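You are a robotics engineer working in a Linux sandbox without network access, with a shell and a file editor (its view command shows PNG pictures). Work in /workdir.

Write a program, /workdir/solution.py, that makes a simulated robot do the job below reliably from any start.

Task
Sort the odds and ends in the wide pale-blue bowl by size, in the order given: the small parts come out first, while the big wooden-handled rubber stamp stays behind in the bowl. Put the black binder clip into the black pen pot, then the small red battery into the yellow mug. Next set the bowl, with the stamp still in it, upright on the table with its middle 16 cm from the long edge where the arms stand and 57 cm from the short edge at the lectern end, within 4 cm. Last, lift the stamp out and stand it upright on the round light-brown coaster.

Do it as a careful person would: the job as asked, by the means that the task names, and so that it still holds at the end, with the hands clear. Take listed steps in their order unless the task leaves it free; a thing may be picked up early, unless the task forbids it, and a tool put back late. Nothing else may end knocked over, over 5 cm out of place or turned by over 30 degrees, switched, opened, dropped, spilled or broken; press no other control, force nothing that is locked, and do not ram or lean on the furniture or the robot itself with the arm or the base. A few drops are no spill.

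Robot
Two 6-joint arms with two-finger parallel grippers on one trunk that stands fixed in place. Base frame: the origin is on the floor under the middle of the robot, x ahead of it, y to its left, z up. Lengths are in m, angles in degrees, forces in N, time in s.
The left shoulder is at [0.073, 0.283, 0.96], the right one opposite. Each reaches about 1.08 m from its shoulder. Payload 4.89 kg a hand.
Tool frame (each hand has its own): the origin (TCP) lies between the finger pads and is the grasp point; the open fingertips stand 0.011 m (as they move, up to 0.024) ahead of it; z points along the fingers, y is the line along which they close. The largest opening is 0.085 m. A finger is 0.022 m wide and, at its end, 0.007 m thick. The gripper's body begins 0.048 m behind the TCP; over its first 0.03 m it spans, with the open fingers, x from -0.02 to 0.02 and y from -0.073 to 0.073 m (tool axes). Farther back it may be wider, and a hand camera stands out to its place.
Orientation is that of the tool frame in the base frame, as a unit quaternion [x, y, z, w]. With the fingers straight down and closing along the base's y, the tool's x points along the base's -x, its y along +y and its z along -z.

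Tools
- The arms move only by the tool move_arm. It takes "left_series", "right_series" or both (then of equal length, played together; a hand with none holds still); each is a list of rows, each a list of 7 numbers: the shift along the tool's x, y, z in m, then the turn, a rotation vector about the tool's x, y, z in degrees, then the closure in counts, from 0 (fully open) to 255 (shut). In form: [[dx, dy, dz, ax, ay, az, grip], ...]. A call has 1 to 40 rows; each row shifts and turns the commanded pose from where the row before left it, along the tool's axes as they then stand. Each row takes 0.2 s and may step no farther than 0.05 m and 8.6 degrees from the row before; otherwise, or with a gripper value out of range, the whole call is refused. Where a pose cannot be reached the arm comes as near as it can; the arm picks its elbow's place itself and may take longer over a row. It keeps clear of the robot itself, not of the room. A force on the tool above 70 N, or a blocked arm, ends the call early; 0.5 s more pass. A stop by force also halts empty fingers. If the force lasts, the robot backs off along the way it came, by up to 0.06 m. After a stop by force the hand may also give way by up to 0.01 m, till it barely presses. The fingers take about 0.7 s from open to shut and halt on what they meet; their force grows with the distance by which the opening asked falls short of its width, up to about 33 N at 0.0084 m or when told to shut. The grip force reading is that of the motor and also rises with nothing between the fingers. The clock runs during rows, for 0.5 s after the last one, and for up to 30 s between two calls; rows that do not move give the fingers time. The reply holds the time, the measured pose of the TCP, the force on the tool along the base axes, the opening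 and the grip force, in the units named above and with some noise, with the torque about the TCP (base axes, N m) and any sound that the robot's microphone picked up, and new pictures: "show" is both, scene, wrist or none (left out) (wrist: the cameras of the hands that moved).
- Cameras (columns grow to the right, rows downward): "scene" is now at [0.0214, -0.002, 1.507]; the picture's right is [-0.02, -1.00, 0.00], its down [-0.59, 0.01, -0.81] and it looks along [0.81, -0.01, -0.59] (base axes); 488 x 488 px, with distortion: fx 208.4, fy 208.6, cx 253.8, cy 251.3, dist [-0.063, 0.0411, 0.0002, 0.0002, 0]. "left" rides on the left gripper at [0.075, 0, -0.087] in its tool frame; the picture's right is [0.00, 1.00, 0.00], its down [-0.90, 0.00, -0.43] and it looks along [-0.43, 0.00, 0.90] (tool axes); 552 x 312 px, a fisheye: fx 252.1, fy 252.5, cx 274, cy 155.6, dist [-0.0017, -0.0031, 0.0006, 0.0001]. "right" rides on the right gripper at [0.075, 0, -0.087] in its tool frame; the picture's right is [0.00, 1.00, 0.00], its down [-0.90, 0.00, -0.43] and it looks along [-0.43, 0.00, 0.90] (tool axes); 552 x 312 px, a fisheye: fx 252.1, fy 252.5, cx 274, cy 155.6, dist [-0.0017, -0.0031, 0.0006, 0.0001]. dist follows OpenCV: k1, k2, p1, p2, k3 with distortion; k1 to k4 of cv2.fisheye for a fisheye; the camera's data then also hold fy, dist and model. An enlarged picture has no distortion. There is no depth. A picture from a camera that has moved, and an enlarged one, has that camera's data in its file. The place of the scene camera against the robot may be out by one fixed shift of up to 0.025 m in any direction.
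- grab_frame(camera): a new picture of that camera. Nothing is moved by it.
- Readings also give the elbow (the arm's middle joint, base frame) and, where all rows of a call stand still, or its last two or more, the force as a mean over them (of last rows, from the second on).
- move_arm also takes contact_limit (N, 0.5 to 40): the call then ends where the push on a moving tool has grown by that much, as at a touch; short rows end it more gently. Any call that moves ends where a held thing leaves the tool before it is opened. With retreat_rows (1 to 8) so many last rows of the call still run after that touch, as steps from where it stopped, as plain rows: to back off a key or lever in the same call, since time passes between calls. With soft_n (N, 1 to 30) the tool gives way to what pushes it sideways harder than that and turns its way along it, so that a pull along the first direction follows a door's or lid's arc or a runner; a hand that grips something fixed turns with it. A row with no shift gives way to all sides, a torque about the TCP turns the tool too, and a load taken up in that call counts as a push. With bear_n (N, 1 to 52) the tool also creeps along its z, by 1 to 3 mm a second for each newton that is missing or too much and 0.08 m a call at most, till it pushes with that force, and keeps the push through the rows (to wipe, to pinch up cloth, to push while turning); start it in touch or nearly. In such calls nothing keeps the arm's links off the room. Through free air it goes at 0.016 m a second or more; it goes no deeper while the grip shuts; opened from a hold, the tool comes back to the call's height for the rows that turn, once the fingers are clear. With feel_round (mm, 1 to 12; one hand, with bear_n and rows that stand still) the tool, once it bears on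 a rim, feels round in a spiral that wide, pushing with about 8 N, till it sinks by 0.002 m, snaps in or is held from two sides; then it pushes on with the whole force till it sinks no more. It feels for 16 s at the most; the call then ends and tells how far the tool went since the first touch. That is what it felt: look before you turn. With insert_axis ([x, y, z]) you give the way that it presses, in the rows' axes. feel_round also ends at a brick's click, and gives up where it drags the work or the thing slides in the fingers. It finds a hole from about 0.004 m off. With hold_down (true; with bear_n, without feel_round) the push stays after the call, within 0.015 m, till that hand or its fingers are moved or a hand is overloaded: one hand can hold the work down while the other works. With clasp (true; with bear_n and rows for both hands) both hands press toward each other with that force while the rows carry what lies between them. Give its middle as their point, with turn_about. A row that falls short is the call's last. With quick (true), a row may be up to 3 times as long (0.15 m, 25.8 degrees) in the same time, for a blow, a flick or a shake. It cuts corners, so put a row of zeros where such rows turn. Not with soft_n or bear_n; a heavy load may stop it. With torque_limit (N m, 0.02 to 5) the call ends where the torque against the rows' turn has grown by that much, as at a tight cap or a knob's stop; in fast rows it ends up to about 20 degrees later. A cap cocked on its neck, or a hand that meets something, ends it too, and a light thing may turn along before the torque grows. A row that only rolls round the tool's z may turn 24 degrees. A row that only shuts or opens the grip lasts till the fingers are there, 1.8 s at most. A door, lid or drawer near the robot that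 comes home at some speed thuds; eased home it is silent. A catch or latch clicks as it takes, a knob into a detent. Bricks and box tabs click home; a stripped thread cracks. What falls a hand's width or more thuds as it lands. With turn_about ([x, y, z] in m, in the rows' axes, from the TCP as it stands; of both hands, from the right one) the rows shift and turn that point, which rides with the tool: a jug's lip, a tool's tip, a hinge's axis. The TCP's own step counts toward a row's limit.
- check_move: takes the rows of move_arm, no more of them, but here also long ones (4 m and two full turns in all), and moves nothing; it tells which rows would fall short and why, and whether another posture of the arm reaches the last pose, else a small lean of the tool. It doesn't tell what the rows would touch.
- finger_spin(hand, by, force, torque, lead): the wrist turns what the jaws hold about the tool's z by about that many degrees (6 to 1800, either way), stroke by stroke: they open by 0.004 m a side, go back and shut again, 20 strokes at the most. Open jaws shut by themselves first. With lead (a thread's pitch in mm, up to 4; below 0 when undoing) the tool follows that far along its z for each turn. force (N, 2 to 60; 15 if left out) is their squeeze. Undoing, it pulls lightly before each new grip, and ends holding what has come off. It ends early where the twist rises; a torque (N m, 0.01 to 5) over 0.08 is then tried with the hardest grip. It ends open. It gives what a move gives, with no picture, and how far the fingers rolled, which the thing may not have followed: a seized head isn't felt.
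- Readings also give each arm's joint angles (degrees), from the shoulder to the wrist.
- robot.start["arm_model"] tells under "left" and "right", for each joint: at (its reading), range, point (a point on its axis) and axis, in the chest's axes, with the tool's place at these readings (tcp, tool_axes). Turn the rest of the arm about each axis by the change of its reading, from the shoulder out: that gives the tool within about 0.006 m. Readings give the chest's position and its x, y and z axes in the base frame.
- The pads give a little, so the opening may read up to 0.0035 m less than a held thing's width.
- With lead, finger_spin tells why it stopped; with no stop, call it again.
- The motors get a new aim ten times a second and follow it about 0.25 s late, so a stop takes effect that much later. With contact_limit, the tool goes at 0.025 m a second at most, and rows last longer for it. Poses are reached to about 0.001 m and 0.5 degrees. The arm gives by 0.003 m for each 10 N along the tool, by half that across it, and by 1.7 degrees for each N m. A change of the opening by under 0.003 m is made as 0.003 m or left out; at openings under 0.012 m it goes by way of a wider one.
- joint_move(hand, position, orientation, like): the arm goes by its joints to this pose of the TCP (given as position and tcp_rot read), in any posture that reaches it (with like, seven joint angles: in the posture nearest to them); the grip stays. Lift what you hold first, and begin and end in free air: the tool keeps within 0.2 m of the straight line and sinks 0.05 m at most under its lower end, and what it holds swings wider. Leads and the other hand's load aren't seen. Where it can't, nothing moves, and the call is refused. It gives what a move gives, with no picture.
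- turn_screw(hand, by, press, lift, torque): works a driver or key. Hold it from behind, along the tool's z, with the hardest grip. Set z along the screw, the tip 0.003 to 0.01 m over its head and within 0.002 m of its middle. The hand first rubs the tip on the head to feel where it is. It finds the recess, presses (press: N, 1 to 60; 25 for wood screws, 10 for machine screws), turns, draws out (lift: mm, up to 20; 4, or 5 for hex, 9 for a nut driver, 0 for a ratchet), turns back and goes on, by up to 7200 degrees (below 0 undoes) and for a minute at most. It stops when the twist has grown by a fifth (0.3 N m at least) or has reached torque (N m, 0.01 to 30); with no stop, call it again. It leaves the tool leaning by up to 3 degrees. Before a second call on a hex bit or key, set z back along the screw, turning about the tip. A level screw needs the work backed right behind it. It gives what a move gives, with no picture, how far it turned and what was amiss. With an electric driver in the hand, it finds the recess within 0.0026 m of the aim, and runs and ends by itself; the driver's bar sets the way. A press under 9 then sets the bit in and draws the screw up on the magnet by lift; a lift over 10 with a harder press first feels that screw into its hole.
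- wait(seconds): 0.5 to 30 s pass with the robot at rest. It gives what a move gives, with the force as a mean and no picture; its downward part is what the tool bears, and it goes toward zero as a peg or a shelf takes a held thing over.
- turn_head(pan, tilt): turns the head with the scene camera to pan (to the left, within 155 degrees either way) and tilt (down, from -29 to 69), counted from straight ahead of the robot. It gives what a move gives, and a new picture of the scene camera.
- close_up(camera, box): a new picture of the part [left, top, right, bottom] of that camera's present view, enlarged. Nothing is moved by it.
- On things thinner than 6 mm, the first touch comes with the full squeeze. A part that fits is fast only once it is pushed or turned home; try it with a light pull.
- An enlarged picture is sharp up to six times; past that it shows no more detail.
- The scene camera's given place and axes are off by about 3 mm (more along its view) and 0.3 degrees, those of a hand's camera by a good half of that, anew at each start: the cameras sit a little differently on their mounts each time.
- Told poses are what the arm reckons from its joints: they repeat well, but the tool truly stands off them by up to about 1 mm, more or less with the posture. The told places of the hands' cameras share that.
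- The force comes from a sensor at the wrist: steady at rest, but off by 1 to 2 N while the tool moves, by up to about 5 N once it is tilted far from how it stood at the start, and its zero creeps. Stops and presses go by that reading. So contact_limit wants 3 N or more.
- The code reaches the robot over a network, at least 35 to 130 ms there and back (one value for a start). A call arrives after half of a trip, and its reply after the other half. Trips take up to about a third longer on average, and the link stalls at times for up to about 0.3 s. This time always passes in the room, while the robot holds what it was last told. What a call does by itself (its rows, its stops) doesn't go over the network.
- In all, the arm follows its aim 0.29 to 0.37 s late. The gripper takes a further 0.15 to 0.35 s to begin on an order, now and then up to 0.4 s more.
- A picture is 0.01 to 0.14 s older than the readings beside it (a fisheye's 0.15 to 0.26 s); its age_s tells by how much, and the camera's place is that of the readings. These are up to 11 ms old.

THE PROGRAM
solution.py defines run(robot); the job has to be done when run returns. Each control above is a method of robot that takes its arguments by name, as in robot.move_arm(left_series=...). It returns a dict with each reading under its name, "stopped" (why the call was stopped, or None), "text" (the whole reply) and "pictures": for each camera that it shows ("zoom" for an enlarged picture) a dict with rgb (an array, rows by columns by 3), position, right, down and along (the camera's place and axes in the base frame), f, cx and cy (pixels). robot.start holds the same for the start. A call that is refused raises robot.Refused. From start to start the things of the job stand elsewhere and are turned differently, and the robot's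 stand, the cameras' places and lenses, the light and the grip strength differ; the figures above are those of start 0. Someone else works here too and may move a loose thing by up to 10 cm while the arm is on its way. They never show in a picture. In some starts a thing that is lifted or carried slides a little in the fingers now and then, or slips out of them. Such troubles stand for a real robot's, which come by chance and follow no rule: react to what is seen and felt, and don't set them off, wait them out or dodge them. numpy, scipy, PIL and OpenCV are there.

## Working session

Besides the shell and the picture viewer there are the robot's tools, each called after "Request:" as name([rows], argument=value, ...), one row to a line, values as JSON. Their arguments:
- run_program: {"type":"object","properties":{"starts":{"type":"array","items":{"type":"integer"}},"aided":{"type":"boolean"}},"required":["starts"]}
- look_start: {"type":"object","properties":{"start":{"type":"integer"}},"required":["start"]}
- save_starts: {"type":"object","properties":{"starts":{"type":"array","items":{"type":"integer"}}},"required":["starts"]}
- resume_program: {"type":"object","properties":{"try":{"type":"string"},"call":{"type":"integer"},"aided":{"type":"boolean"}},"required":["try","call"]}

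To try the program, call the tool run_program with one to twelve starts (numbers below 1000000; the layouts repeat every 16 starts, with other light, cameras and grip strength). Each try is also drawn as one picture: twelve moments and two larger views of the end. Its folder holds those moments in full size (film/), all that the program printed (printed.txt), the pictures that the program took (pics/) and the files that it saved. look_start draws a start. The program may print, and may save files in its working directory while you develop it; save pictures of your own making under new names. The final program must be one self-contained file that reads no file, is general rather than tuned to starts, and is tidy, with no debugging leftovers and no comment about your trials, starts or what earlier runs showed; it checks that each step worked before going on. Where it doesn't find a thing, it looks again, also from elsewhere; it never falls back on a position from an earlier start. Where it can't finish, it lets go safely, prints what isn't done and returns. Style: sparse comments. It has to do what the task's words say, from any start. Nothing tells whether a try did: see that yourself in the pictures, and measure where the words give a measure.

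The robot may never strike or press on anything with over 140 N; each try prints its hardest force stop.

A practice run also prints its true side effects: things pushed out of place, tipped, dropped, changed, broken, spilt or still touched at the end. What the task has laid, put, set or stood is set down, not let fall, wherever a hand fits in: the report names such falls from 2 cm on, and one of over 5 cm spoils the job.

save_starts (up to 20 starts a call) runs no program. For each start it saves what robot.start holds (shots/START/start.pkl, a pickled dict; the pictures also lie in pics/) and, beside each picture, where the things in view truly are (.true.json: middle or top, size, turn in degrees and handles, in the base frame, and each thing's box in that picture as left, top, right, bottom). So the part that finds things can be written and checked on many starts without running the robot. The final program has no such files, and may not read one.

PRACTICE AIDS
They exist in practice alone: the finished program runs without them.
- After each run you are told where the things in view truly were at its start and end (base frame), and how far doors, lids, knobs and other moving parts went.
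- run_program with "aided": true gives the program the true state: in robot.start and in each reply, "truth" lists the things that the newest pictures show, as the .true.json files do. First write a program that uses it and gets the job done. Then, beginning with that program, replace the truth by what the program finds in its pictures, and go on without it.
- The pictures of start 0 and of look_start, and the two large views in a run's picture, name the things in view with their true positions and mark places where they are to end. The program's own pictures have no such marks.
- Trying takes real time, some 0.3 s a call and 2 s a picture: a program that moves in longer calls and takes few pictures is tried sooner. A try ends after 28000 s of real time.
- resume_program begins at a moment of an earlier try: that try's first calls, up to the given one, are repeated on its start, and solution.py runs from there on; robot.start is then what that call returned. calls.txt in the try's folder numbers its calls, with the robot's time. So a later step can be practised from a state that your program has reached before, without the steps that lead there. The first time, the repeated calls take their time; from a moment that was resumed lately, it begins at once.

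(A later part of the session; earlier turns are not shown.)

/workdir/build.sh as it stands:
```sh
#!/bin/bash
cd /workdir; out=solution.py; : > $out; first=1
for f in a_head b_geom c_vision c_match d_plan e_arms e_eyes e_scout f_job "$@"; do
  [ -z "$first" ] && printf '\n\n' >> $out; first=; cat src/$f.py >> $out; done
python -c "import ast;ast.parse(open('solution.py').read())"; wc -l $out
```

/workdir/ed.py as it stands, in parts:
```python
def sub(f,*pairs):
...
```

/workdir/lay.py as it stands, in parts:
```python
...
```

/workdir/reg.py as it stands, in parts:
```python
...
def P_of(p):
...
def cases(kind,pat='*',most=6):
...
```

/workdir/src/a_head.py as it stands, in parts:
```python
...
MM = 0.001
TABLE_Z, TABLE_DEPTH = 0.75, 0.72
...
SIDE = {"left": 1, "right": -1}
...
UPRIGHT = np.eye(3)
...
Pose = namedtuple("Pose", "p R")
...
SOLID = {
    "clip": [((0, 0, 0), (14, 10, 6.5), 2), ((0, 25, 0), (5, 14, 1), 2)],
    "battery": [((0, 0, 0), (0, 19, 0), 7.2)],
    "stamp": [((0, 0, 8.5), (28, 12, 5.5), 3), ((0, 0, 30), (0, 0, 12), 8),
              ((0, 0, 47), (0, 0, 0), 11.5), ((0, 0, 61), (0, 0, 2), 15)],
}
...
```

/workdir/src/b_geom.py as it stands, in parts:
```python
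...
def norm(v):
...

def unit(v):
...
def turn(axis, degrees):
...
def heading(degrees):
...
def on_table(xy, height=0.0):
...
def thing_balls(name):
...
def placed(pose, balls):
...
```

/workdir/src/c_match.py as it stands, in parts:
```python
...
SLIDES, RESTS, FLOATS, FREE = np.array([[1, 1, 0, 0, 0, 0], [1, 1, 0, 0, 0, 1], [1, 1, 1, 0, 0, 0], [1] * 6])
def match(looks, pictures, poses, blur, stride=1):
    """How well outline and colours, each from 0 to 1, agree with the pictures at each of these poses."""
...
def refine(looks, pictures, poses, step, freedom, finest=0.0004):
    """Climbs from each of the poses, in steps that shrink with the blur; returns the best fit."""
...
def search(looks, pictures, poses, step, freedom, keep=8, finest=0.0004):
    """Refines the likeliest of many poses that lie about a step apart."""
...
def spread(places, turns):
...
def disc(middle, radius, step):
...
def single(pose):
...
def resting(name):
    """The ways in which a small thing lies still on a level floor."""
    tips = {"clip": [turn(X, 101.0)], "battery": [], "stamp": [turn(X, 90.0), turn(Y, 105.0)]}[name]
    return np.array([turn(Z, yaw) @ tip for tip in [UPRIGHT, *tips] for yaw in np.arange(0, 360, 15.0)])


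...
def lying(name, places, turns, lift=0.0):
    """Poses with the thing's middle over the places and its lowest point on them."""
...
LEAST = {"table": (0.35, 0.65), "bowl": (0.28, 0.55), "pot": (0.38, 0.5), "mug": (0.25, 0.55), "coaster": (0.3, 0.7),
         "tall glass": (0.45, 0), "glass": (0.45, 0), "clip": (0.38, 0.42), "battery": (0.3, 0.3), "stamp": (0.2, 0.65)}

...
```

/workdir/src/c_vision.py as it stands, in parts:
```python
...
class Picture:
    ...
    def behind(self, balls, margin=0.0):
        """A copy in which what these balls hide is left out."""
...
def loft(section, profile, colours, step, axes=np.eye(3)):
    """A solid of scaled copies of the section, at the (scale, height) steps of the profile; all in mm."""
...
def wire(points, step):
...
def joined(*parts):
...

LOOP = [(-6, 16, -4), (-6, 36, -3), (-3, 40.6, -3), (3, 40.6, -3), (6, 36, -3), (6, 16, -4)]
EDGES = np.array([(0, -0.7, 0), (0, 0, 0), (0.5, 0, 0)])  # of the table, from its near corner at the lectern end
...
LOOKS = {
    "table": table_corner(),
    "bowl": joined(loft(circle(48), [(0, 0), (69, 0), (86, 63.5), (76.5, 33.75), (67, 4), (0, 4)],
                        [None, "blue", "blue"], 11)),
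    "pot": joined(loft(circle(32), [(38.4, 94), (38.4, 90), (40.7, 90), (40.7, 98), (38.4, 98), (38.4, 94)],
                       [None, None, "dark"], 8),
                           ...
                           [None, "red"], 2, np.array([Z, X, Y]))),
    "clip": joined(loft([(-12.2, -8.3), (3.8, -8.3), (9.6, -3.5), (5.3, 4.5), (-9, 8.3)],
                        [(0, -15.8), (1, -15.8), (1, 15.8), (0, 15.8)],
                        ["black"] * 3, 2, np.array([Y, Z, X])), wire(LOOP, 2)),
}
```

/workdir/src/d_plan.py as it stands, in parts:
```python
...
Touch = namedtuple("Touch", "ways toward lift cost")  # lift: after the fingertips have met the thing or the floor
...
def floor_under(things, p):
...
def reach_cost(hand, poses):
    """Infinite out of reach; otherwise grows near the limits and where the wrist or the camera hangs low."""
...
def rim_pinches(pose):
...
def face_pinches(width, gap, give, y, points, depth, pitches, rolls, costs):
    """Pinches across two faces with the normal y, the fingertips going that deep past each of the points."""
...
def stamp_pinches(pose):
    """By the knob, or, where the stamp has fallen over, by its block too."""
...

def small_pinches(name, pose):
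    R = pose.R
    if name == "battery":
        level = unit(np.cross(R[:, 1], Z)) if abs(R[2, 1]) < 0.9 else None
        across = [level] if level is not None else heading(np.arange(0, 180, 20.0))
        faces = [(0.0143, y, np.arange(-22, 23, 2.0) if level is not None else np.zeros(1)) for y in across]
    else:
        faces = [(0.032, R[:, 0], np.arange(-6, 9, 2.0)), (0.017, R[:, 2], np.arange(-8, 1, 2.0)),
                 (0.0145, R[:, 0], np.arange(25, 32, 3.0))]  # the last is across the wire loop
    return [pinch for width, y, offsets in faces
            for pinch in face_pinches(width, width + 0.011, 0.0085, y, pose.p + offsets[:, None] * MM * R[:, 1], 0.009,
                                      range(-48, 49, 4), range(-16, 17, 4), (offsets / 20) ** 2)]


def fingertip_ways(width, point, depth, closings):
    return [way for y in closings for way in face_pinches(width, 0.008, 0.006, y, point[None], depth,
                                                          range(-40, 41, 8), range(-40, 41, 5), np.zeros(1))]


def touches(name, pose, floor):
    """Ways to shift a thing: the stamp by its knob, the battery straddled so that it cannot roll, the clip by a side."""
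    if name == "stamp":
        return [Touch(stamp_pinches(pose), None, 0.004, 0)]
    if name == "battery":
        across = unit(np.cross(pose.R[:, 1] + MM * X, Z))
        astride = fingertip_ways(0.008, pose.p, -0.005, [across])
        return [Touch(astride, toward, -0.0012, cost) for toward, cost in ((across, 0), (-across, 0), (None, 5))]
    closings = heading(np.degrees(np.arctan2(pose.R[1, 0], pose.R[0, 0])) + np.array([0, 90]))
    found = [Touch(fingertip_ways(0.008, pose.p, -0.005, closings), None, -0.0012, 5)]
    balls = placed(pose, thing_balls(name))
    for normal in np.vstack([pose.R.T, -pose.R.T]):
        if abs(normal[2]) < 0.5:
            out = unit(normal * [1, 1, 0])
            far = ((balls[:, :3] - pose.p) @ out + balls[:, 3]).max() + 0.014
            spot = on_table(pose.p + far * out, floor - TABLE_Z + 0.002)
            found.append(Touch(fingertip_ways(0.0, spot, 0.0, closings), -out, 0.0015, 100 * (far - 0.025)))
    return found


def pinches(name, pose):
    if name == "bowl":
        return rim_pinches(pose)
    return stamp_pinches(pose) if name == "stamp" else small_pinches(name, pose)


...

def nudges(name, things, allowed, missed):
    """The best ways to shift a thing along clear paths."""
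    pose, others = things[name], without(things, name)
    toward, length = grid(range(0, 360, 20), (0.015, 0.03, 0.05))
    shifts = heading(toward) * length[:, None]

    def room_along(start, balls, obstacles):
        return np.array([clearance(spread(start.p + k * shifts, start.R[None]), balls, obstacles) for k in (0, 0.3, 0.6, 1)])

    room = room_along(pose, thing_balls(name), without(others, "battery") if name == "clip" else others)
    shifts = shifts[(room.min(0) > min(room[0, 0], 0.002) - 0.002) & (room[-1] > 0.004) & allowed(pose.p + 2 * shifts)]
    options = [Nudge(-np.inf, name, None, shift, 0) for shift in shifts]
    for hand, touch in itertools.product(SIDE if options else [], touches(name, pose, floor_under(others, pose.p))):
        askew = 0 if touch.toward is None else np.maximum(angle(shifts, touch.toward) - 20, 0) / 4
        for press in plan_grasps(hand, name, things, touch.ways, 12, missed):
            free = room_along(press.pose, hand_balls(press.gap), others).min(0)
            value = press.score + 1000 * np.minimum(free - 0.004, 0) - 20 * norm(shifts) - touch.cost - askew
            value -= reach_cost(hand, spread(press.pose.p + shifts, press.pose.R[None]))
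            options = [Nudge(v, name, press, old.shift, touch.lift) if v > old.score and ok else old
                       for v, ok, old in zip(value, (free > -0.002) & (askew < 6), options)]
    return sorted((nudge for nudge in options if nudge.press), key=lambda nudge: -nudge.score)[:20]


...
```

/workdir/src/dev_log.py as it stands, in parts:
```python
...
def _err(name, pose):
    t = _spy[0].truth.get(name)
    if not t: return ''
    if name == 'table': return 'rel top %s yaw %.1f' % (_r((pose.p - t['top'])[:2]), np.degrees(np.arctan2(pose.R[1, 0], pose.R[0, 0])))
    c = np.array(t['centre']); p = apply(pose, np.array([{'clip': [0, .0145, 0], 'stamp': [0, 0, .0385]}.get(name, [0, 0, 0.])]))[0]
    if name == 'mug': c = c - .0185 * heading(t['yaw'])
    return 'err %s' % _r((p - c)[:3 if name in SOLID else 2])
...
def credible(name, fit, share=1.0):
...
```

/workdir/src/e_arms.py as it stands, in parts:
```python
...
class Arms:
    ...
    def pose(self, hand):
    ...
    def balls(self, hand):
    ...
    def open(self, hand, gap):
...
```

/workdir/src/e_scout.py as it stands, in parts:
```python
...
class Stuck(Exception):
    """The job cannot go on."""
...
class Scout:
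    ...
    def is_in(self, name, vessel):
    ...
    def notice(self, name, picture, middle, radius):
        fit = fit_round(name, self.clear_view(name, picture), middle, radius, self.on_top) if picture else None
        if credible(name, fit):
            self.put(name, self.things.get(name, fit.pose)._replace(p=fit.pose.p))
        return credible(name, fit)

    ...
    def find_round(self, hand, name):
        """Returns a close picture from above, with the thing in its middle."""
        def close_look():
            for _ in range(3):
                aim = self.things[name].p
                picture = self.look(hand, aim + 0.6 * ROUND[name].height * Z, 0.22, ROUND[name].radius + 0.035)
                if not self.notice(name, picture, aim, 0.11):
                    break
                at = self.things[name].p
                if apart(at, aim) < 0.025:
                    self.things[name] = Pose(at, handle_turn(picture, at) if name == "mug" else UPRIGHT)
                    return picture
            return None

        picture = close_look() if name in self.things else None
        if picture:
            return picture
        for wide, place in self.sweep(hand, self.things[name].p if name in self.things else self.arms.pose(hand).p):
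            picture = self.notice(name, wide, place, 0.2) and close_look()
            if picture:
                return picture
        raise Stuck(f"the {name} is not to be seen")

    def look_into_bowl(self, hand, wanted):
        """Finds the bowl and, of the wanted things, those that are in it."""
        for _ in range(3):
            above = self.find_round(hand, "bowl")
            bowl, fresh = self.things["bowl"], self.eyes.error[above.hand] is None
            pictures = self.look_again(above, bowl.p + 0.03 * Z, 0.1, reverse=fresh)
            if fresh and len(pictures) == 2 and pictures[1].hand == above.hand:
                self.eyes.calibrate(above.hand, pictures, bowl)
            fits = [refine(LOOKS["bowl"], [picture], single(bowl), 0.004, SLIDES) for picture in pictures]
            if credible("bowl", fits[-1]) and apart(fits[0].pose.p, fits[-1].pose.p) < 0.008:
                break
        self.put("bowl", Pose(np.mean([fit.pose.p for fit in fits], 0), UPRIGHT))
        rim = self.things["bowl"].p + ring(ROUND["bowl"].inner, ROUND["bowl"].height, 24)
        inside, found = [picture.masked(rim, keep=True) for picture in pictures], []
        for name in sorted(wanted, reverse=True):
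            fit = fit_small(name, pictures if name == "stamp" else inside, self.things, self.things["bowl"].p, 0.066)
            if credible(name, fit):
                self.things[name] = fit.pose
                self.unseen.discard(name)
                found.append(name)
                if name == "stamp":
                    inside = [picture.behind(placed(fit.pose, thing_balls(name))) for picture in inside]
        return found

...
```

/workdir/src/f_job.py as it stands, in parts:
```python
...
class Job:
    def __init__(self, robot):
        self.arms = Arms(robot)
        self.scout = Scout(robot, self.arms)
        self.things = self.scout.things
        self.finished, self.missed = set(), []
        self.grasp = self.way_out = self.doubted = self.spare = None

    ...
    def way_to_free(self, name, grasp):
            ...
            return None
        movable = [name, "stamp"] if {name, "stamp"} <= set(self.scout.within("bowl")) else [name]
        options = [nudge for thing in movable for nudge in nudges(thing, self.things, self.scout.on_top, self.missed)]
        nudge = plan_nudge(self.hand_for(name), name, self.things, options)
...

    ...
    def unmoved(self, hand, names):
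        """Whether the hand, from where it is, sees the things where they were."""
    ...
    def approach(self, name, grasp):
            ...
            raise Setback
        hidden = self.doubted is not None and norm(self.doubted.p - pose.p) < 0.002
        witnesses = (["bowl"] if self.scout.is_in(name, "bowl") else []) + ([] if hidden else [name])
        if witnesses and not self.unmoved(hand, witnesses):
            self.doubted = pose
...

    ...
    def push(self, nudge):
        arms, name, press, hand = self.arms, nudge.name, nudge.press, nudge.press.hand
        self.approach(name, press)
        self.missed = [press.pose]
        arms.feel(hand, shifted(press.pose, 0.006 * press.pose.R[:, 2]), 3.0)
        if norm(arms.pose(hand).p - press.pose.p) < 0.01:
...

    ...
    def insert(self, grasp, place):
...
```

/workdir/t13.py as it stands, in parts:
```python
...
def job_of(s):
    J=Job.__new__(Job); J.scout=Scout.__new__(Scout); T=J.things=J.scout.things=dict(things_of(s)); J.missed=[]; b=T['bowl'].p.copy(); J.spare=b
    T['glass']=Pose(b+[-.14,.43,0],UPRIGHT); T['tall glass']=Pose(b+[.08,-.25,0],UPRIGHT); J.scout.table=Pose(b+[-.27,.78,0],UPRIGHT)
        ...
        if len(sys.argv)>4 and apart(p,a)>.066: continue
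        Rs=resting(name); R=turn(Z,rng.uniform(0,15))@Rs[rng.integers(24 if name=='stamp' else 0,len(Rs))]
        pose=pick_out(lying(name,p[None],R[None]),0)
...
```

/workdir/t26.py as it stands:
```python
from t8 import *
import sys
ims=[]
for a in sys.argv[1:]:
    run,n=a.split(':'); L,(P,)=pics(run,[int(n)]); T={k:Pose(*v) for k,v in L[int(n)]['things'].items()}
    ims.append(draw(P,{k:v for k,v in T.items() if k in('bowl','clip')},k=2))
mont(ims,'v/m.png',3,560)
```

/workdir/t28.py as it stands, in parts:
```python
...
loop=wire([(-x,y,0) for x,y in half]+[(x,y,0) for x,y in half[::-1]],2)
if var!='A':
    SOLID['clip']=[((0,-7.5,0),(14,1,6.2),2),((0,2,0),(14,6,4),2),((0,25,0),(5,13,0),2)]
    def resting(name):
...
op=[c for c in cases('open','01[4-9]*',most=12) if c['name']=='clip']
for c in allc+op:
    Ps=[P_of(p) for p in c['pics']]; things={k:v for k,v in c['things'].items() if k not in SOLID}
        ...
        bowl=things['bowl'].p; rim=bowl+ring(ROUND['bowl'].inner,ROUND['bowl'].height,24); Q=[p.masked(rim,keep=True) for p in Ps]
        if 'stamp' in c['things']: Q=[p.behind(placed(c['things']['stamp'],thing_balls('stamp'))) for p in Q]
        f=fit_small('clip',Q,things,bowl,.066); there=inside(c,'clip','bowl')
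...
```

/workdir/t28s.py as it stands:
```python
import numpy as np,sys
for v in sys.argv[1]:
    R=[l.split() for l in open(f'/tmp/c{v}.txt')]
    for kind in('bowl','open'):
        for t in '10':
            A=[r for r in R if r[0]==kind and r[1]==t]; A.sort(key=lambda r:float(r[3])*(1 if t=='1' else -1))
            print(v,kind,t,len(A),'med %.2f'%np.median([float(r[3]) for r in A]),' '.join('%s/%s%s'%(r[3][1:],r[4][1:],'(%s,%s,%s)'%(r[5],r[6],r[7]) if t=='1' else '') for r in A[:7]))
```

```bash
cd /workdir; cat > t31.py <<'E'
import sys; sys.argv=['x','B']
s=open('t28.py').read().split('allc=')[0]; exec(s)
good={l.split()[2] for l in open('/tmp/cB.txt') if l.split()[1]=='1' and float(l.split()[5])<8}
def model(q,step=2):
    y0,h,yp,zp,y1,m,w,a,b,c,d,e,f,g,k=q
    half=[(a,b),(c,d),(e,f),(g,k)]
    return joined(loft([(y0,-h),(yp,-zp),(y1,-m),(y1,m),(yp,zp),(y0,h)],[(0,-w),(1,-w),(1,w),(0,w)],['black']*3,step,ax),
       wire([(-x,y,0) for x,y in half]+[(x,y,0) for x,y in half[::-1]],step))
q=np.array([-10.5,8.4,4.5,6.5,10,1,15.8,12,9.5,5,14.5,6.3,35.5,3,39.3]); S=[]
allc=[c for c in list(cases('bowl','01[4-9]*',most=12))+list(cases('open','01[4-9]*',most=12)) if c['id'] in good]
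allc=[c for i,c in enumerate(allc) if c['truth']['clip']['tilt']==97 or i%4==0]
for c in allc:
    t=c['truth']['clip']; Ps=[P_of(p) for p in c['pics']]
    pl=np.array(t['centre']); pl[2]=floor_under({k:v for k,v in c['things'].items() if k not in SOLID},pl)
    Rs=resting('clip'); Rs=Rs[24:] if t['tilt']==97 else Rs[:24]
    f=search(LOOKS['clip'],Ps,lying('clip',disc(pl,.02,.004),Rs),.003,RESTS)
    for P in Ps:
        P.colours={'black':P.colours['black']}; P.blurred={}; P.rgb=None; S.append([P,f.pose,t['tilt']])
print(len(S),flush=True)
for it in range(4):
    M=model(q)
    for s in S: s[1]=refine(M,[s[0]],single(s[1]),.0012,np.array([1,1,1,0,0,1]),.0003).pose; s[0].blurred={}
    def sc(q):
        M=model(q); return np.array([match(M,[P],single(p),.00035).outline[0] for P,p,_ in S])
    best=sc(q); st=np.array([s[2]==97 for s in S]); print(it,q,best[~st].mean().round(3),best[st].mean().round(3),flush=True)
    for i in range(len(q)):
        for d in(.6,-.6,.3,-.3):
            r=q.copy(); r[i]+=d; v=sc(r)
            if v.mean()>best.mean()+.0005: q,best=r,v
print(q,best[~st].mean().round(3),best[st].mean().round(3))
E
timeout 550 python t31.py
```

```text
70
0 [-10.5   8.4   4.5   6.5  10.    1.   15.8  12.    9.5   5.   14.5   6.3  35.5   3.   39.3] 0.553 0.382
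1 [-10.5   8.1   4.8   6.5  10.    0.7  15.8  11.4   9.5   5.3  14.5   6.3  35.5   3.   39.3] 0.575 0.393
2 [-10.5   8.1   4.8   6.5  10.    0.7  15.8  11.4   9.5   5.3  14.5   6.3  35.5   3.   39.3] 0.576 0.396
3 [-10.5   8.1   4.8   6.5  10.    0.7  15.8  11.4   9.5   5.3  14.5   6.3  35.5   3.   39.3] 0.577 0.397
[-10.5   8.1   4.8   6.5  10.    0.7  15.8  11.4   9.5   5.3  14.5   6.3  35.5   3.   39.3] 0.577 0.397
```

```bash
cd /workdir; cp -r src /tmp/src_before_clip; PYTHONPATH=. python - <<'E'
from ed import sub
sub('src/a_head.py',('''    "clip": [((0, 0, 0), (14, 10, 6.5), 2), ((0, 25, 0), (5, 14, 1), 2)],''',
'''    "clip": [((0, -7.5, 0), (14, 1, 6.2), 2), ((0, 2, 0), (14, 6, 4), 2), ((0, 25, 0), (5, 13, 0), 2)],'''))
sub('src/c_vision.py',('''LOOP = [(-6, 16, -4), (-6, 36, -3), (-3, 40.6, -3), (3, 40.6, -3), (6, 36, -3), (6, 16, -4)]''',
'''LOOP = np.array([(11.4, 9.5, 0), (5.3, 14.5, 0), (6.3, 35.5, 0), (3, 39.3, 0)])  # one half of the clip's'''),
('''    "clip": joined(loft([(-12.2, -8.3), (3.8, -8.3), (9.6, -3.5), (5.3, 4.5), (-9, 8.3)],
                        [(0, -15.8), (1, -15.8), (1, 15.8), (0, 15.8)],
                        ["black"] * 3, 2, np.array([Y, Z, X])), wire(LOOP, 2)),''',
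'''    "clip": joined(loft([(-10.5, -8.1), (4.8, -6.5), (10, -0.7), (10, 0.7), (4.8, 6.5), (-10.5, 8.1)],
                        [(0, -15.8), (1, -15.8), (1, 15.8), (0, 15.8)], ["black"] * 3, 2, np.array([Y, Z, X])),
                   wire([*LOOP, *LOOP[::-1] * [-1, 1, 1]], 2)),'''))
sub('src/c_match.py',('''    tips = {"clip": [turn(X, 101.0)], "battery": [], "stamp": [turn(X, 90.0), turn(Y, 105.0)]}[name]
    return np.array([turn(Z, yaw) @ tip for tip in [UPRIGHT, *tips] for yaw in np.arange(0, 360, 15.0)])''',
'''    tips = {"clip": [(X, -7), (X, 90)], "battery": [(X, 0)], "stamp": [(X, 0), (X, 90), (Y, 105)]}[name]
    return np.array([turn(Z, yaw) @ turn(*tip) for tip in tips for yaw in range(0, 360, 15)])'''),
('"clip": (0.38, 0.42)','"clip": (0.34, 0.42)'))
sub('src/dev_log.py',("'clip': [0, .0145, 0]","'clip': [0, .0145, 0]"))
E
cat ed.py; cat tplan.py | head -30; python - <<'E'
import sys; sys.path.insert(0,'/workdir')
from vis import *
print(resting('clip').shape, lying('clip',on_table([0,0])[None],resting('clip')[[0,24]]).p*1e3)
E
```

```text
def sub(f,*pairs):
    s=open(f).read()
    for a,b in pairs:
        assert s.count(a)==1,(f,a,s.count(a))
        s=s.replace(a,b)
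    open(f,'w').write(s)
import time
for f in ['a_head','b_geom','d_plan']: exec(open(f'src/{f}.py').read())
from lay import truth
def things_of(s):
    T=truth(s); th={}
    for k,n in (('bowl','rinsing bowl'),('pot','pen pot'),('coaster','coaster')): th[k]=Pose(on_table(T[n]['centre']),np.eye(3))
    m=T['mug']; th['mug']=Pose(on_table(m['centre'])-0.0185*heading(m['yaw']),turn(Z,m['yaw']))
    b=th['bowl'].p
    th['clip']=Pose(b+[0,.0235,.0125],np.eye(3)); th['battery']=Pose(b+[-.009,-.016,.0112],np.eye(3)); th['stamp']=Pose(b+[.031,-.005,.004],np.eye(3))
    return th
if __name__=='__main__':
  np.set_printoptions(precision=3,suppress=True)
  print(len(hand_balls(.03)))
  for s in (0,2,8,5):
    th=things_of(s)
    for name,hand,v in (('clip','left','pot'),('battery','right','mug')):
        t=time.time(); g=plan_grasps(hand,name,th)[0]; t=time.time()-t
        print(s,name,'%.2f'%g.score,g.pose.p-th[name].p,g.pose.R[:,2],g.pose.R[:,0],'cl %.4f'%clearance(g.pose,hand_balls(g.gap),without(th,name)),'slack %.3f %.3f'%(posture(hand,g.pose).slack,posture(hand,g.hover).slack),'t%.1f'%t)
        held=compose(inverse(g.pose),th[name]); t=time.time()
        p=plan_insertion(hand,g.hover,name,held,g.width,th,v)
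        print('     ins %.2f'%p.score,p.pose.p-th[v].p,p.pose.R[:,2],p.pose.R[:,0],compose(p.pose,held).p[2],'t%.1f'%(time.time()-t))
        del th[name]
(48, 3, 3) [[  0.   -1.6 757.4]
 [  0.   -0.  760.5]]
```

```bash
cd /workdir; PYTHONPATH=. python - <<'E'
from ed import sub
s=open('src/d_plan.py').read()
a=s.index('def small_pinches'); b=s.index('def fingertip_ways')
s=s[:a]+'''def pinches_along(pose, width, y, offsets, depth, roll=16, cost=0.0):
    points = pose.p + offsets[:, None] * MM * pose.R[:, 1]
    return face_pinches(width, width + 0.011, 0.0085, y, points, depth, range(-48, 49, 4), range(-roll, roll + 1, 4),
                        cost + (offsets / 20) ** 2)


def battery_pinches(pose):
    if abs(pose.R[2, 1]) < 0.9:
        return pinches_along(pose, 0.0143, unit(np.cross(pose.R[:, 1], Z)), np.arange(-22, 23, 2), 0.009)
    return [pinch for y in heading(np.arange(0, 180, 20)) for pinch in pinches_along(pose, 0.0143, y, np.zeros(1), 0.009)]


def clip_pinches(pose):
    """By the body's ends or flanks, by the wire loop, or from corner to corner."""
    x, _, z = pose.R.T
    found = (pinches_along(pose, 0.032, x, np.arange(-6, 9, 2), 0.008) + pinches_along(pose, 0.016, z, np.arange(-8, 1, 2), 0.008)
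             + pinches_along(pose, 0.0145, x, np.arange(25, 32, 3), 0.006, 4))
    for askew in (-45, -33, -20, 20, 33, 45) if abs(z[2]) > 0.8 else ():
        found += pinches_along(pose, 0.0375, turn(Z, askew) @ x, np.arange(-4, 5, 4), 0.008, 8, 1.0)
    return found


'''+s[b:]
open('src/d_plan.py','w').write(s)
sub('src/d_plan.py',('''    if name == "bowl":
        return rim_pinches(pose)
    return stamp_pinches(pose) if name == "stamp" else small_pinches(name, pose)''',
'''    return {"clip": clip_pinches, "battery": battery_pinches, "bowl": rim_pinches, "stamp": stamp_pinches}[name](pose)'''))
sub('tplan.py',("th['clip']=Pose(b+[0,.0235,.0125],np.eye(3))","th['clip']=Pose(b+[0,.0235,.0114],turn(X,-7.))"))
E
export OMP_NUM_THREADS=1 OPENBLAS_NUM_THREADS=1; (timeout 280 python t13.py clip 1 30 in > /tmp/a.txt 2>&1 &  timeout 280 python t13.py clip 2 30 in > /tmp/b.txt 2>&1; wait); cat /tmp/a.txt /tmp/b.txt
```

```text
7 [0.77, 0.13] tilt 89 in cl 10 pot l w32 (5.8) 16/0 2s
12 [0.81, 0.0] tilt 89 in cl 0 pot l w14 (4.6) 8/0 2s
4 [0.81, 0.09] tilt 89 in cl 7 pot l w16 (6.5) 7/0 2s
2 [0.79, 0.08] tilt 89 in cl 5 pot l w32 (6.8) 0/15 2s
0 [0.81, -0.02] tilt 89 in cl 8 pot l w14 (5.3) 0/7 2s
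15 [0.75, 0.04] tilt 6 in cl 0 clip[-] drag-top 7.0/12.0 lean 0 by 14 | pot l w37 (5.3) 8/15 23s
6 [0.86, 0.08] tilt 89 in cl 7 pot l w14 (5.1) 7/0 2s
4 [0.81, 0.08] tilt 6 in cl 1 clip[-] drag-top 6.7/11.8 lean 7 by 30 | pot l w37 (5.2) 8/15 16s
4 [0.77, 0.04] tilt 7 in cl 0 clip[-2.2] drag-top 7.0/8.7 lean 0 by 14 | pot l w37 (5.1) 8/15 27s
9 [0.86, 0.04] tilt 89 in cl 2 pot l w14 (4.5) 0/7 2s
4 [0.77, 0.06] tilt 89 in cl 4 pot l w32 (6.9) 0/0 2s
5 [0.74, 0.13] tilt 89 in cl 8 pot l w32 (6.8) 0/0 2s
0 [0.84, 0.04] tilt 7 in cl 7 pot l w37 (4.4) 3/15 3s
13 [0.78, 0.08] tilt 6 in cl 2 pot l w37 (5.3) 11/15 3s
0 [0.83, 0.03] tilt 89 in cl 8 pot l w32 (6.6) 3/7 2s
8 [0.87, 0.14] tilt 7 in cl 1 pot l w37 (2.2) 8/15 2s
5 [0.73, 0.13] tilt 89 in cl 6 pot l w16 (6.8) 0/0 2s
0 [0.82, 0.0] tilt 89 in cl 0 pot l w16 (5.9) 8/7 2s
15 [0.83, 0.08] tilt 89 in cl 2 pot l w16 (5.1) 12/0 2s
6 [0.86, 0.09] tilt 6 in cl 3 pot l w37 (-0.0) 3/15 13s
2 [0.83, 0.09] tilt 89 in cl 0 pot l w14 (4.4) 3/15 2s
2 [0.78, 0.09] tilt 89 in cl 5 pot l w16 (6.7) 3/15 2s
15 [0.76, 0.07] tilt 89 in cl 2 pot l w14 (5.0) 8/0 2s
9 [0.85, 0.04] tilt 89 in cl 5 pot l w14 (5.4) 0/7 2s
0 [0.85, 0.05] tilt 7 in cl 0 clip[-] drag-top 6.8/12.0 lean 0 by 29 | pot l w37 (5.7) 0/15 16s
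13 [0.76, 0.07] tilt 89 in cl 6 pot l w14 (5.3) 3/0 2s
1 [0.82, 0.01] tilt 89 in cl 10 pot l w32 (6.4) 7/7 2s
3 [0.74, 0.13] tilt 89 in cl 3 pot l w14 (5.1) 8/0 2s
12 [0.8, 0.08] tilt 89 in cl 6 pot l w14 (5.1) 7/0 2s
7 [0.75, 0.09] tilt 89 in cl 4 pot l w14 (5.4) 0/0 2s
13 [0.81, 0.01] tilt 89 in cl 2 pot l w14 (3.8) 5/0 2s
8 [0.82, 0.11] tilt 89 in cl 1 pot l w14 (5.3) 0/7 2s
8 [0.86, 0.14] tilt 89 in cl 9 pot l w16 (6.3) 12/7 2s
6 [0.84, 0.08] tilt 89 in cl 2 pot l w16 (6.8) 0/0 2s
9 [0.81, -0.02] tilt 89 in cl 8 pot l w14 (5.3) 0/7 2s
5 [0.71, 0.09] tilt 89 in cl 6 pot l w16 (5.9) 5/0 2s
2 [0.76, 0.04] tilt 6 in cl 5 clip[-3.7] drag-top 6.6/8.7 lean 12 by 30 | pot l w37 (5.7) 3/23 27s
9 [0.83, 0.04] tilt 89 in cl 5 pot l w16 (6.7) 3/7 2s
15 [0.76, 0.02] tilt 89 in cl 4 pot l w14 (5.4) 0/0 2s
1 [0.83, 0.01] tilt 89 in cl 0 pot l w32 (6.4) 8/7 2s
0 [0.81, 0.02] tilt 89 in cl 7 pot l w16 (6.9) 0/7 2s
8 [0.82, 0.11] tilt 89 in cl 8 pot l w32 (6.9) 0/7 2s
13 [0.82, 0.08] tilt 89 in cl 9 pot l w14 (5.3) 0/0 2s
2 [0.81, 0.08] tilt 7 in cl 7 pot l w37 (-0.1) 3/23 13s
4 [0.77, 0.07] tilt 89 in cl 3 pot l w16 (6.7) 3/0 2s
15 [0.77, 0.08] tilt 89 in cl 6 pot l w14 (5.4) 0/0 2s
6 [0.84, 0.08] tilt 89 in cl 4 pot l w16 (6.4) 8/0 2s
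10 [0.78, 0.07] tilt 89 in cl 1 pot l w32 (6.9) 0/0 2s
1 [0.82, 0.04] tilt 89 in cl 0 pot l w14 (4.6) 0/7 2s
11 [0.84, 0.08] tilt 89 in cl 2 pot l w14 (3.1) 16/0 2s
4 [0.81, 0.0] tilt 89 in cl 2 pot l w14 (5.3) 3/0 2s
8 [0.81, 0.08] tilt 89 in cl 4 pot l w14 (5.3) 0/7 2s
14 [0.84, 0.05] tilt 89 in cl 4 pot l w14 (5.3) 0/0 2s
14 [0.82, 0.03] tilt 6 in cl 5 clip[-4.1] drag-top 6.9/10.0 lean 0 by 30 | pot l w37 (5.2) 5/15 22s
6 [0.83, 0.09] tilt 6 in cl 1 clip[-1.1] drag-top 6.9/8.6 lean 0 by 15 | pot l w37 (5.3) 5/15 24s
3 [0.76, 0.14] tilt 6 in cl 4 pot l w37 (0.6) 17/23 5s
10 [0.83, 0.02] tilt 89 in cl 1 pot l w14 (2.8) 12/0 2s
14 [0.86, 0.04] tilt 89 in cl 6 pot l w14 (5.3) 3/0 2s
12 [0.79, 0.09] tilt 6 in cl 4 pot l w37 (5.4) 7/15 3s
10 [0.83, 0.08] tilt 89 in cl 3 pot l w14 (3.8) 23/0 2s
```

```bash
cd /workdir; for d in runs/01[0-9]*; do [ -f $d/out.txt ] && awk -v d=$d '/FAULT/{f=NR} /!! .* Lost/{ if (NR-f>3) {print d, $0; k=NR} } /~ truth/{ if (k && NR-k<14 && !p[k]++) print "      ", $0}' $d/out.txt; done; ls runs | wc -l
```

```text
runs/010_start4    !! take battery Lost 
runs/012_start22    !! insert  Lost 
runs/012_start22    !! deliver clip pot Lost 
runs/012_start22    !! take battery Lost 
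runs/012_start22    !! deliver stamp coaster Lost 
runs/012_start23    !! deliver clip pot Lost 
runs/012_start23    !! take battery Lost 
runs/012_start23    !! deliver stamp coaster Lost 
          ~ truth stamp [0.843, 0.4, 0.767] -> [0.845, 0.398, 0.765] -27.0 90 call 128
runs/012_start29    !! take battery Lost 
runs/013_start29    !! deliver stamp Lost 
          ~ truth stamp [0.829, 0.225, 0.789] -> [0.829, 0.225, 0.818] 5.0 1 call 108
runs/014_start5    !! deliver battery Lost 
runs/014_start5    !! deliver stamp Lost 
runs/014_start6    !! insert  Lost 
runs/014_start6    !! deliver clip Lost 
          ~ truth clip [0.911, 0.42, 0.762] -> [0.911, 0.419, 0.82] 131.0 0 call 43
runs/015_start1    !! deliver stamp Lost 
runs/015_start6    !! deliver clip Lost 
          ~ truth clip [0.869, 0.362, 0.759] -> [0.873, 0.351, 0.758] 37.0 0 call 38
runs/015_start6    !! take clip Lost 
          ~ truth clip [0.872, 0.351, 0.758] -> [0.884, 0.332, 0.86] 36.0 0 call 53
runs/015_start7    !! take battery Lost 
runs/015_start8    !! take battery Lost 
          ~ truth battery [0.777, -0.215, 0.757] -> [0.777, -0.214, 0.859] -13.0 90 call 93
runs/016_start10    !! take stamp Lost 
          ~ truth stamp [0.937, 0.236, 0.765] -> [0.937, 0.237, 0.795] -89.0 90 call 147
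runs/016_start3    !! deliver battery Lost 
runs/018_start5    !! take battery Lost 
runs/018_start5    !! take battery Lost 
70
```

```bash
cd /workdir; for s in 1 2 4; do echo == $s; grep -E "choose drag|~ truth (clip|bowl)|push|stopped" runs/018_start$s/out.txt | cut -c1-150 | head -24; done; cat t24.py
```

```text
== 1
   ~ truth clip [0.851, 0.037, 0.762] -> [0.852, 0.051, 0.86] -2.0 1 call 26
   ~ truth clip [0.852, 0.051, 0.86] -> [0.836, -0.019, 0.857] 8.0 8 call 27
   ~ truth clip [0.836, -0.019, 0.857] -> [0.815, -0.013, 0.756] -175.0 166 call 28
    -> choose drag clip right score 7.0/7.0 z [0.0, 0.0, -1.0] by [5.2, 29.5, 0.0] lift -0.0012 cpu 5.8
 74.4 #34 push 
   !! push  Setback 
    -> choose drag clip right score 7.0/7.0 z [0.0, 0.0, -1.0] by [5.2, 29.5, 0.0] lift -0.0012 cpu 5.4
115.7 #45 push 
   ~ stopped 52 stopped in row 9 (right hand): the force on the tool changed by as much as was asked; the commanded pose now l
    -> choose drag clip right score 6.6/6.5 z [0.15, -0.17, -0.98] by [5.2, 29.5, 0.0] lift -0.0012 cpu 5.3
167.6 #61 push 
   ~ stopped 67 stopped in row 9 (right hand): the force on the tool changed by as much as was asked; the commanded pose now l
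    -> choose drag clip right score 7.0/7.1 z [0.0, 0.0, -1.0] by [5.2, 29.5, 0.0] lift -0.0012 cpu 4.9
219.0 #76 push 
   ~ stopped 81 stopped in row 9 (right hand): the force on the tool changed by as much as was asked; the commanded pose now l
    -> choose drag clip right score 6.6/6.5 z [0.15, -0.17, -0.98] by [5.2, 29.5, 0.0] lift -0.0012 cpu 4.7
269.6 #91 push 
   ~ stopped 96 stopped in row 9 (right hand): the force on the tool changed by as much as was asked; the commanded pose now l
    -> choose drag clip right score 7.0/7.0 z [0.0, 0.0, -1.0] by [5.2, 29.5, 0.0] lift -0.0012 cpu 4.9
319.5 #106 push 
   ~ stopped 112 stopped in row 9 (right hand): the force on the tool changed by as much as was asked; the commanded pose now l
    -> choose drag clip right score 6.6/6.6 z [0.15, -0.16, -0.98] by [5.2, 29.5, 0.0] lift -0.0012 cpu 5.1
369.3 #121 push 
   ~ stopped 127 stopped in row 9 (right hand): the force on the tool changed by as much as was asked; the commanded pose now l
== 2
   ~ truth clip [0.801, 0.088, 0.762] -> [0.801, 0.102, 0.861] -1.0 0 call 26
   ~ truth clip [0.801, 0.102, 0.861] -> [0.848, 0.071, 0.859] 178.0 8 call 27
   ~ truth clip [0.848, 0.071, 0.859] -> [0.824, 0.098, 0.77] -143.0 161 call 28
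    -> choose drag clip left score 6.6/11.8 z [0.22, -0.0, -0.98] by [-30.0, 0.0, 0.0] lift -0.0012 cpu 3.4
 81.8 #34 push 
   ~ stopped 38 stopped in row 9 (left hand): the force on the tool changed by as much as was asked; the commanded pose now li
   ~ truth clip [0.825, 0.098, 0.769] -> [0.821, 0.093, 0.756] -127.0 166 call 40
== 4
   ~ truth clip [0.8, 0.088, 0.762] -> [0.799, 0.101, 0.86] 1.0 4 call 24
   ~ truth clip [0.799, 0.101, 0.86] -> [0.778, 0.073, 0.858] 66.0 12 call 25
   ~ truth clip [0.778, 0.073, 0.858] -> [0.778, 0.086, 0.762] 101.0 0 call 26
    -> choose drag clip left score 6.9/3.9 z [0.0, 0.0, -1.0] by [-7.5, -13.0, 0.0] lift -0.0012 cpu 3.9
 73.8 #32 push 
   ~ stopped 36 stopped in row 9 (left hand): the force on the tool changed by as much as was asked; the commanded pose now li
    -> choose drag clip right score 6.6/3.7 z [0.1, 0.2, -0.98] by [-7.5, -13.0, 0.0] lift -0.0012 cpu 3.9
111.4 #44 push 
   !! push  Setback 
    -> choose drag clip right score 6.6/3.8 z [0.1, 0.2, -0.98] by [-7.5, -13.0, 0.0] lift -0.0012 cpu 3.9
154.7 #56 push 
   !! push  Setback 
    -> choose drag clip right score 6.6/3.8 z [0.1, 0.2, -0.98] by [-7.5, -13.0, 0.0] lift -0.0012 cpu 3.6
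196.1 #67 push 
   !! push  Setback 
    -> choose drag clip right score 6.6/3.8 z [0.1, 0.2, -0.98] by [-7.5, -13.0, 0.0] lift -0.0012 cpu 3.5
240.2 #80 push 
   !! push  Setback 
    -> choose drag clip right score 6.6/3.8 z [0.1, 0.2, -0.98] by [-7.5, -13.0, 0.0] lift -0.0012 cpu 3.4
283.7 #93 push 
   !! push  Setback 
    -> choose drag clip right score 6.6/3.8 z [0.1, 0.2, -0.98] by [-7.5, -13.0, 0.0] lift -0.0012 cpu 3.6
322.4 #103 push 
   !! push  Setback 
from vis import *
import sys
L=load(glob.glob(f'runs/{sys.argv[1]}')[0])
for n in map(int,sys.argv[2:]):
    r=L[n]; q=r['reply']
    for h in SIDE:
        if h+'_series' in r['kw']:
            rows=np.array(r['kw'][h+'_series'])
            print(n,r['tag'],h,len(rows),rows[:,:3].sum(0)*1e3,{k:v for k,v in r['kw'].items() if 'series' not in k},np.array(q[h+'_position'])*1e3,q[h+'_ft_force'],q[h+'_finger_gap'],(q['stopped'] or '')[:260])
```

```bash
cd /workdir; python t24.py 018_start1 52 53 54 55 67 68 69 | cut -c1-200; python t24.py 018_start2 38 39 40 41| cut -c1-200;  python t24.py 018_start4 36 37 38 39| cut -c1-200; python t26.py 018_start1:60 018_start1:51 018_start2:37 018_start4:31 018_start4:35 018_start2:33 2>&1 | tail -1
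```

```text
52 push  right 9 [-0.4  0.  93.9] {'contact_limit': 3.0} [816.6 -25.8 794.5] [-0.6, -0.2, -0.2] 0.0081 stopped in row 9 (right hand): the force on the tool changed by as much as was asked; the command
53 push  right 2 [-0.  -0.   1.2] {} [816.6 -25.8 794.4] [-0.3, -0.3, 1.8] 0.0081 
54 push  right 5 [-8. 33.  0.] {'contact_limit': 8.0} [822.7   7.8 793.2] [-0.9, -0.7, -0.5] 0.0081 
55 back_off  right 9 [  0.1   0.  -86.3] {} [822.7   7.6 879.3] [-0.9, 0.7, -1.3] 0.0081 
67 push  right 9 [-0.5 -0.3 97.7] {'contact_limit': 3.0} [813.2 -20.2 792.5] [0.2, -0.2, 0.2] 0.0076 stopped in row 9 (right hand): the force on the tool changed by as much as was asked; the commanded
68 push  right 2 [0.2 0.2 1.2] {} [813.2 -20.1 792.4] [0.2, -0.1, 1.7] 0.0076 
69 push  right 5 [-7.6 32.8 -4.8] {'contact_limit': 8.0} [818.9  12.8 791.4] [-0.7, -0.4, -0.6] 0.0076 
38 push  left 9 [ 0.  -0.  94.4] {'contact_limit': 3.0} [827.6  85.8 797.5] [-0.5, 0.0, -0.3] 0.008 stopped in row 9 (left hand): the force on the tool changed by as much as was asked; the commanded p
39 push  left 2 [ 0.2 -0.2  1.2] {} [826.5  85.8 796.6] [-0.3, -0.6, 0.3] 0.008 
40 push  left 6 [ 20.2 -26.2  -7.7] {'contact_limit': 8.0} [792.9  86.  796.3] [-0.4, 0.0, -0.7] 0.008 
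41 back_off  left 9 [  0.    0.1 -87.2] {} [773.7  85.7 881.3] [-0.6, -0.1, -1.2] 0.008 
36 push  left 9 [-1.   0.5 93.6] {'contact_limit': 3.0} [790.8  89.5 793.2] [0.1, 0.5, 1.4] 0.0088 stopped in row 9 (left hand): the force on the tool changed by as much as was asked; the commanded po
37 push  left 2 [0.  0.  1.2] {} [790.8  89.5 793.1] [0.1, 0.3, 3.2] 0.0088 
38 push  left 4 [-14.2 -12.7   0. ] {'contact_limit': 8.0} [781.1  73.2 791.4] [-0.8, -0.1, 0.7] 0.0088 
39 back_off  left 9 [ -0.1  -0.1 -88.1] {} [781.2  73.2 880.1] [0.0, 0.2, -0.7] 0.0088 
KeyError: 'camera'
```

```bash
cd /workdir; PYTHONPATH=. python - <<'E'
from ed import sub
sub('src/d_plan.py',
('''def pinches_along(pose, width, y, offsets, depth, roll=16, cost=0.0):
    points = pose.p + offsets[:, None] * MM * pose.R[:, 1]
    return face_pinches(width, width + 0.011, 0.0085, y, points, depth,''','''def pinches_along(pose, width, y, offsets, depth, roll=16, cost=0.0, play=0.011):
    points = pose.p + offsets[:, None] * MM * pose.R[:, 1]
    return face_pinches(width, width + play, 0.0085, y, points, depth,'''),
('''    found = (pinches_along(pose, 0.032, x, np.arange(-6, 9, 2), 0.008) + pinches_along(pose, 0.016, z, np.arange(-8, 1, 2), 0.008)
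             + pinches_along(pose, 0.0145, x, np.arange(25, 32, 3), 0.006, 4))
    for askew in (-45, -33, -20, 20, 33, 45) if abs(z[2]) > 0.8 else ():
        found += pinches_along(pose, 0.0375, turn(Z, askew) @ x, np.arange(-4, 5, 4), 0.008, 8, 1.0)
    return found''','''    found = pinches_along(pose, 0.016, z, np.arange(-8, 1, 2), 0.008)
    for play, cost in ((0.011, 0), (0.005, 3)):
        found += pinches_along(pose, 0.032, x, np.arange(-6, 9, 2), 0.008, 16, cost, play)
        found += pinches_along(pose, 0.0145, x, np.arange(25, 32, 3), 0.006, 4, cost, play)
        for askew in (-45, -33, -20, 20, 33, 45) if abs(z[2]) > 0.8 else ():
            found += pinches_along(pose, 0.0375, turn(Z, askew) @ x, np.arange(-4, 5, 4), 0.008, 8, cost + 2, play)
    return found'''),
('''    found = [Touch(fingertip_ways(0.008, pose.p, -0.005, closings), None, -0.0012, 5)]''',
'''    found = [Touch(fingertip_ways(0.008, pose.p, -0.005, closings), None, -0.0025, 8)]'''),
('''            far = ((balls[:, :3] - pose.p) @ out + balls[:, 3]).max() + 0.014
            spot = on_table(pose.p + far * out, floor - TABLE_Z + 0.002)''',
'''            height = floor + (0.009 if normal @ pose.R[:, 1] > 0.9 else 0.002)  # in front, above the loop
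            far = ((balls[:, :3] - pose.p) @ out + balls[:, 3])[balls[:, 2] + balls[:, 3] > height].max() + 0.014
            spot = on_table(pose.p + far * out, height - TABLE_Z)'''),
('''def nudges(name, things, allowed, missed):
    """The best ways to shift a thing along clear paths."""''','''def nudges(name, things, allowed, tried):
    """The best ways to shift a thing along clear paths, unlike those that were tried."""'''),
('''touch.ways, 12, missed):''','''touch.ways, 12, []):'''),
('''            value -= reach_cost(hand, spread(press.pose.p + shifts, press.pose.R[None]))
''','''            value -= reach_cost(hand, spread(press.pose.p + shifts, press.pose.R[None]))
            value -= 4 * sum(norm(press.pose.p - other.p) < 0.012 for other in tried)
'''))
sub('src/f_job.py',
('self.finished, self.missed = set(), []','self.finished, self.missed, self.pushed = set(), [], []'),
('self.scout.on_top, self.missed)]','self.scout.on_top, self.pushed)]'),
('''        self.approach(name, press)
        self.missed = [press.pose]
''','''        self.approach(name, press)
        self.missed, self.pushed = [], [*self.pushed, press.pose]
'''),
('''        hidden = self.doubted is not None and norm(self.doubted.p - pose.p) < 0.002
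        witnesses = (["bowl"] if self.scout.is_in(name, "bowl") else []) + ([] if hidden else [name])
        if witnesses and not self.unmoved(hand, witnesses):''','''        confirmed = self.doubted is not None and norm(self.doubted.p - pose.p) < 0.003
        if not confirmed and not self.unmoved(hand, ["bowl", name] if self.scout.is_in(name, "bowl") else [name]):'''))
sub('t13.py',("J.missed=[];","J.missed=[]; J.pushed=[];"),("Rs[rng.integers(24 if name=='stamp' else 0,len(Rs))]","Rs[rng.integers(24 if name=='stamp' else 0,24 if name=='clip' else len(Rs))]"))
E
export OMP_NUM_THREADS=1 OPENBLAS_NUM_THREADS=1; (timeout 400 python t13.py clip 1 16 in > /tmp/a.txt 2>&1 &  timeout 400 python t13.py clip 2 16 in > /tmp/b.txt 2>&1; wait); cat /tmp/a.txt /tmp/b.txt
```

```text
7 [0.76, 0.09] tilt 6 in cl 1 clip[-2.2] drag-top 6.9/2.9 lean 7 by 14 | pot l w37 (4.3) 5/15 46s
4 [0.81, 0.09] tilt 7 in cl 5 clip[-1.7] drag-top 6.9/3.5 lean 0 by 30 | pot l w37 (3.7) 8/15 35s
14 [0.81, -0.02] tilt 7 in cl 2 clip[-5.8] drag-top 7.0/7.5 lean 0 by 29 | pot l w37 (4.8) 0/15 38s
10 [0.77, 0.04] tilt 6 in cl 1 clip[0.5] drag-top 6.8/1.5 lean 7 by 30 | pot l w37 (4.4) 3/15 33s
10 [0.78, 0.08] tilt 7 in cl 4 pot l w37 (4.0) 8/23 5s
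8 [0.87, 0.14] tilt 7 in cl 4 pot l w37 (-3.6) 11/15 12s
5 [0.72, 0.1] tilt 6 in cl 0 pot l w37 (2.7) 7/15 6s
15 [0.76, 0.07] tilt 7 in cl 1 clip[-5.0] drag-top 7.0/8.2 lean 0 by 15 | pot l w37 (4.0) 7/15 51s
12 [0.77, 0.05] tilt 7 in cl 0 pot l w37 (4.1) 7/23 6s
12 [0.78, 0.08] tilt 6 in cl 5 pot l w14 (0.6) 16/7 20s
12 [0.8, 0.1] tilt 7 in cl 0 pot l w37 (2.4) 7/15 5s
13 [0.76, 0.07] tilt 7 in cl 3 pot l w37 (3.6) 11/15 6s
1 [0.82, 0.01] tilt 6 in cl 1 pot l w37 (4.5) 3/15 5s
3 [0.75, 0.14] tilt 7 in cl 3 pot l w37 (0.7) 11/15 18s
1 [0.81, 0.02] tilt 6 in cl 2 pot l w32 (2.6) 7/7 5s
8 [0.85, 0.13] tilt 7 in cl 7 pot l w37 (3.2) 8/23 4s
13 [0.79, 0.08] tilt 6 in cl 4 clip[0.1] drag-top 6.9/2.4 lean 0 by 14 | pot l w37 (4.5) 3/15 27s
14 [0.86, 0.03] tilt 6 in cl 2 pot l w37 (3.9) 7/15 5s
11 [0.77, 0.06] tilt 7 in cl 1 pot l w37 (4.7) 3/15 5s
13 [0.76, 0.05] tilt 6 in cl 3 clip[-3.5] drag-side 7.0/9.3 lean 0 by 14 | clip[-1.2] drag-top 6.7/2.7 lean 9 by 30 | pot l w37 (4.4) 3/15 128s
9 [0.84, 0.03] tilt 6 in cl 2 clip[-1.1] drag-top 6.9/3.2 lean 0 by 14 | pot l w37 (3.6) 11/15 33s
11 [0.78, 0.08] tilt 6 in cl 5 pot l w37 (3.8) 8/15 5s
12 [0.76, 0.05] tilt 6 in cl 1 pot l w37 (3.5) 16/15 6s
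6 [0.81, 0.04] tilt 6 in cl 1 clip[-2.3] drag-top 6.9/4.6 lean 0 by 14 | pot l w37 (3.9) 7/15 41s
1 [0.85, 0.04] tilt 6 in cl 7 clip[-0.2] drag-side 6.3/9.1 lean 0 by 15 | pot l w37 (4.3) 5/15 39s
```

```bash
cd /workdir; PYTHONPATH=. python - <<'E'
from ed import sub
sub('src/e_scout.py',
('def look_into_bowl(self, hand, wanted):','def look_into_bowl(self, hand, wanted, share=1.0):'),
('''            if credible(name, fit):
                self.things[name] = fit.pose
                self.unseen.discard(name)''','''            if credible(name, fit, share):
                self.things[name] = fit.pose
                self.unseen.discard(name)'''),
('picture.behind(placed(fit.pose, thing_balls(name))) for','picture.behind(placed(fit.pose, thing_balls(name)), 0.0015) for'),
('''        raise Stuck(f"the {name} is not to be seen")
''' if False else '''                return
        raise Stuck(f"the {name} is not to be seen")''','''                return
        if not any(name in self.look_into_bowl(either, [name, *others], 0.75) for either in SIDE):
            raise Stuck(f"the {name} is not to be seen")'''))
E
python - <<'E'
s=open('/workdir/t28.py').read()
s=s.replace("if var!='A':","if var in 'BCDE':").replace("thing_balls('stamp'))) for","thing_balls('stamp')),.0015) for")
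s=s.replace("for c in allc+op:","for c in (allc+op)[int(sys.argv[2])::2]:")
open('/workdir/t28.py','w').write(s)
E
cd /workdir; export OMP_NUM_THREADS=1 OPENBLAS_NUM_THREADS=1; python t28.py F 0 > /tmp/a.txt & python t28.py F 1 > /tmp/b.txt; wait; cat /tmp/a.txt /tmp/b.txt > /tmp/cF.txt; python t28s.py F; grep "^bowl 1" /tmp/cF.txt | sort -k6 -n -r | head -5
```

```text
F bowl 1 59 med 0.54 .28/.85(0.8,97,90) .32/.85(6.5,97,90) .33/.83(1.4,97,90) .35/.79(6.6,97,90) .37/.82(7.6,97,90) .38/.94(0.6,0,7) .41/.90(1.1,0,7)
F bowl 0 37 med 0.18 .34/.88 .32/.73 .27/.96 .25/.61 .24/.89 .23/.84 .23/.83
F open 1 60 med 0.58 .14/.92(47.9,97,85) .20/.00(54.2,97,71) .25/.72(53.7,166,90) .37/.81(1.4,97,90) .37/.66(6.6,97,90) .46/.73(1.3,166,7) .47/.70(1.9,166,7)
F open 0 11 med 0.17 .39/.85 .25/.50 .23/.99 .21/.98 .21/.88 .17/.83 .16/.87
bowl 1 018/14#42 0.37 0.82 7.6 97 90
bowl 1 018/14#64 0.35 0.79 6.6 97 90
bowl 1 018/14#56 0.32 0.85 6.5 97 90
bowl 1 017/3#24 0.56 0.94 4.1 0 7
bowl 1 018/14#34 0.44 0.85 4.0 97 78
```

```bash
cd /workdir; sed -i 's/"clip": (0.34, 0.42)/"clip": (0.36, 0.42)/' src/c_match.py; ./build.sh dev_log dev_drop; cat sm.py
```

```text
1746 solution.py
import sys,glob,re
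for d in sorted(glob.glob(f'runs/{sys.argv[1]}*'),key=lambda d:int(d.split('start')[1])):
    print('==',d)
    pat=sys.argv[2] if len(sys.argv)>2 else r'!!|NONE|FALSE|stopped|^end|calibrated|~ \d'
    for l in open(d+'/out.txt'):
        if re.search(pat,l): print('  ',l.strip()[:170])
```

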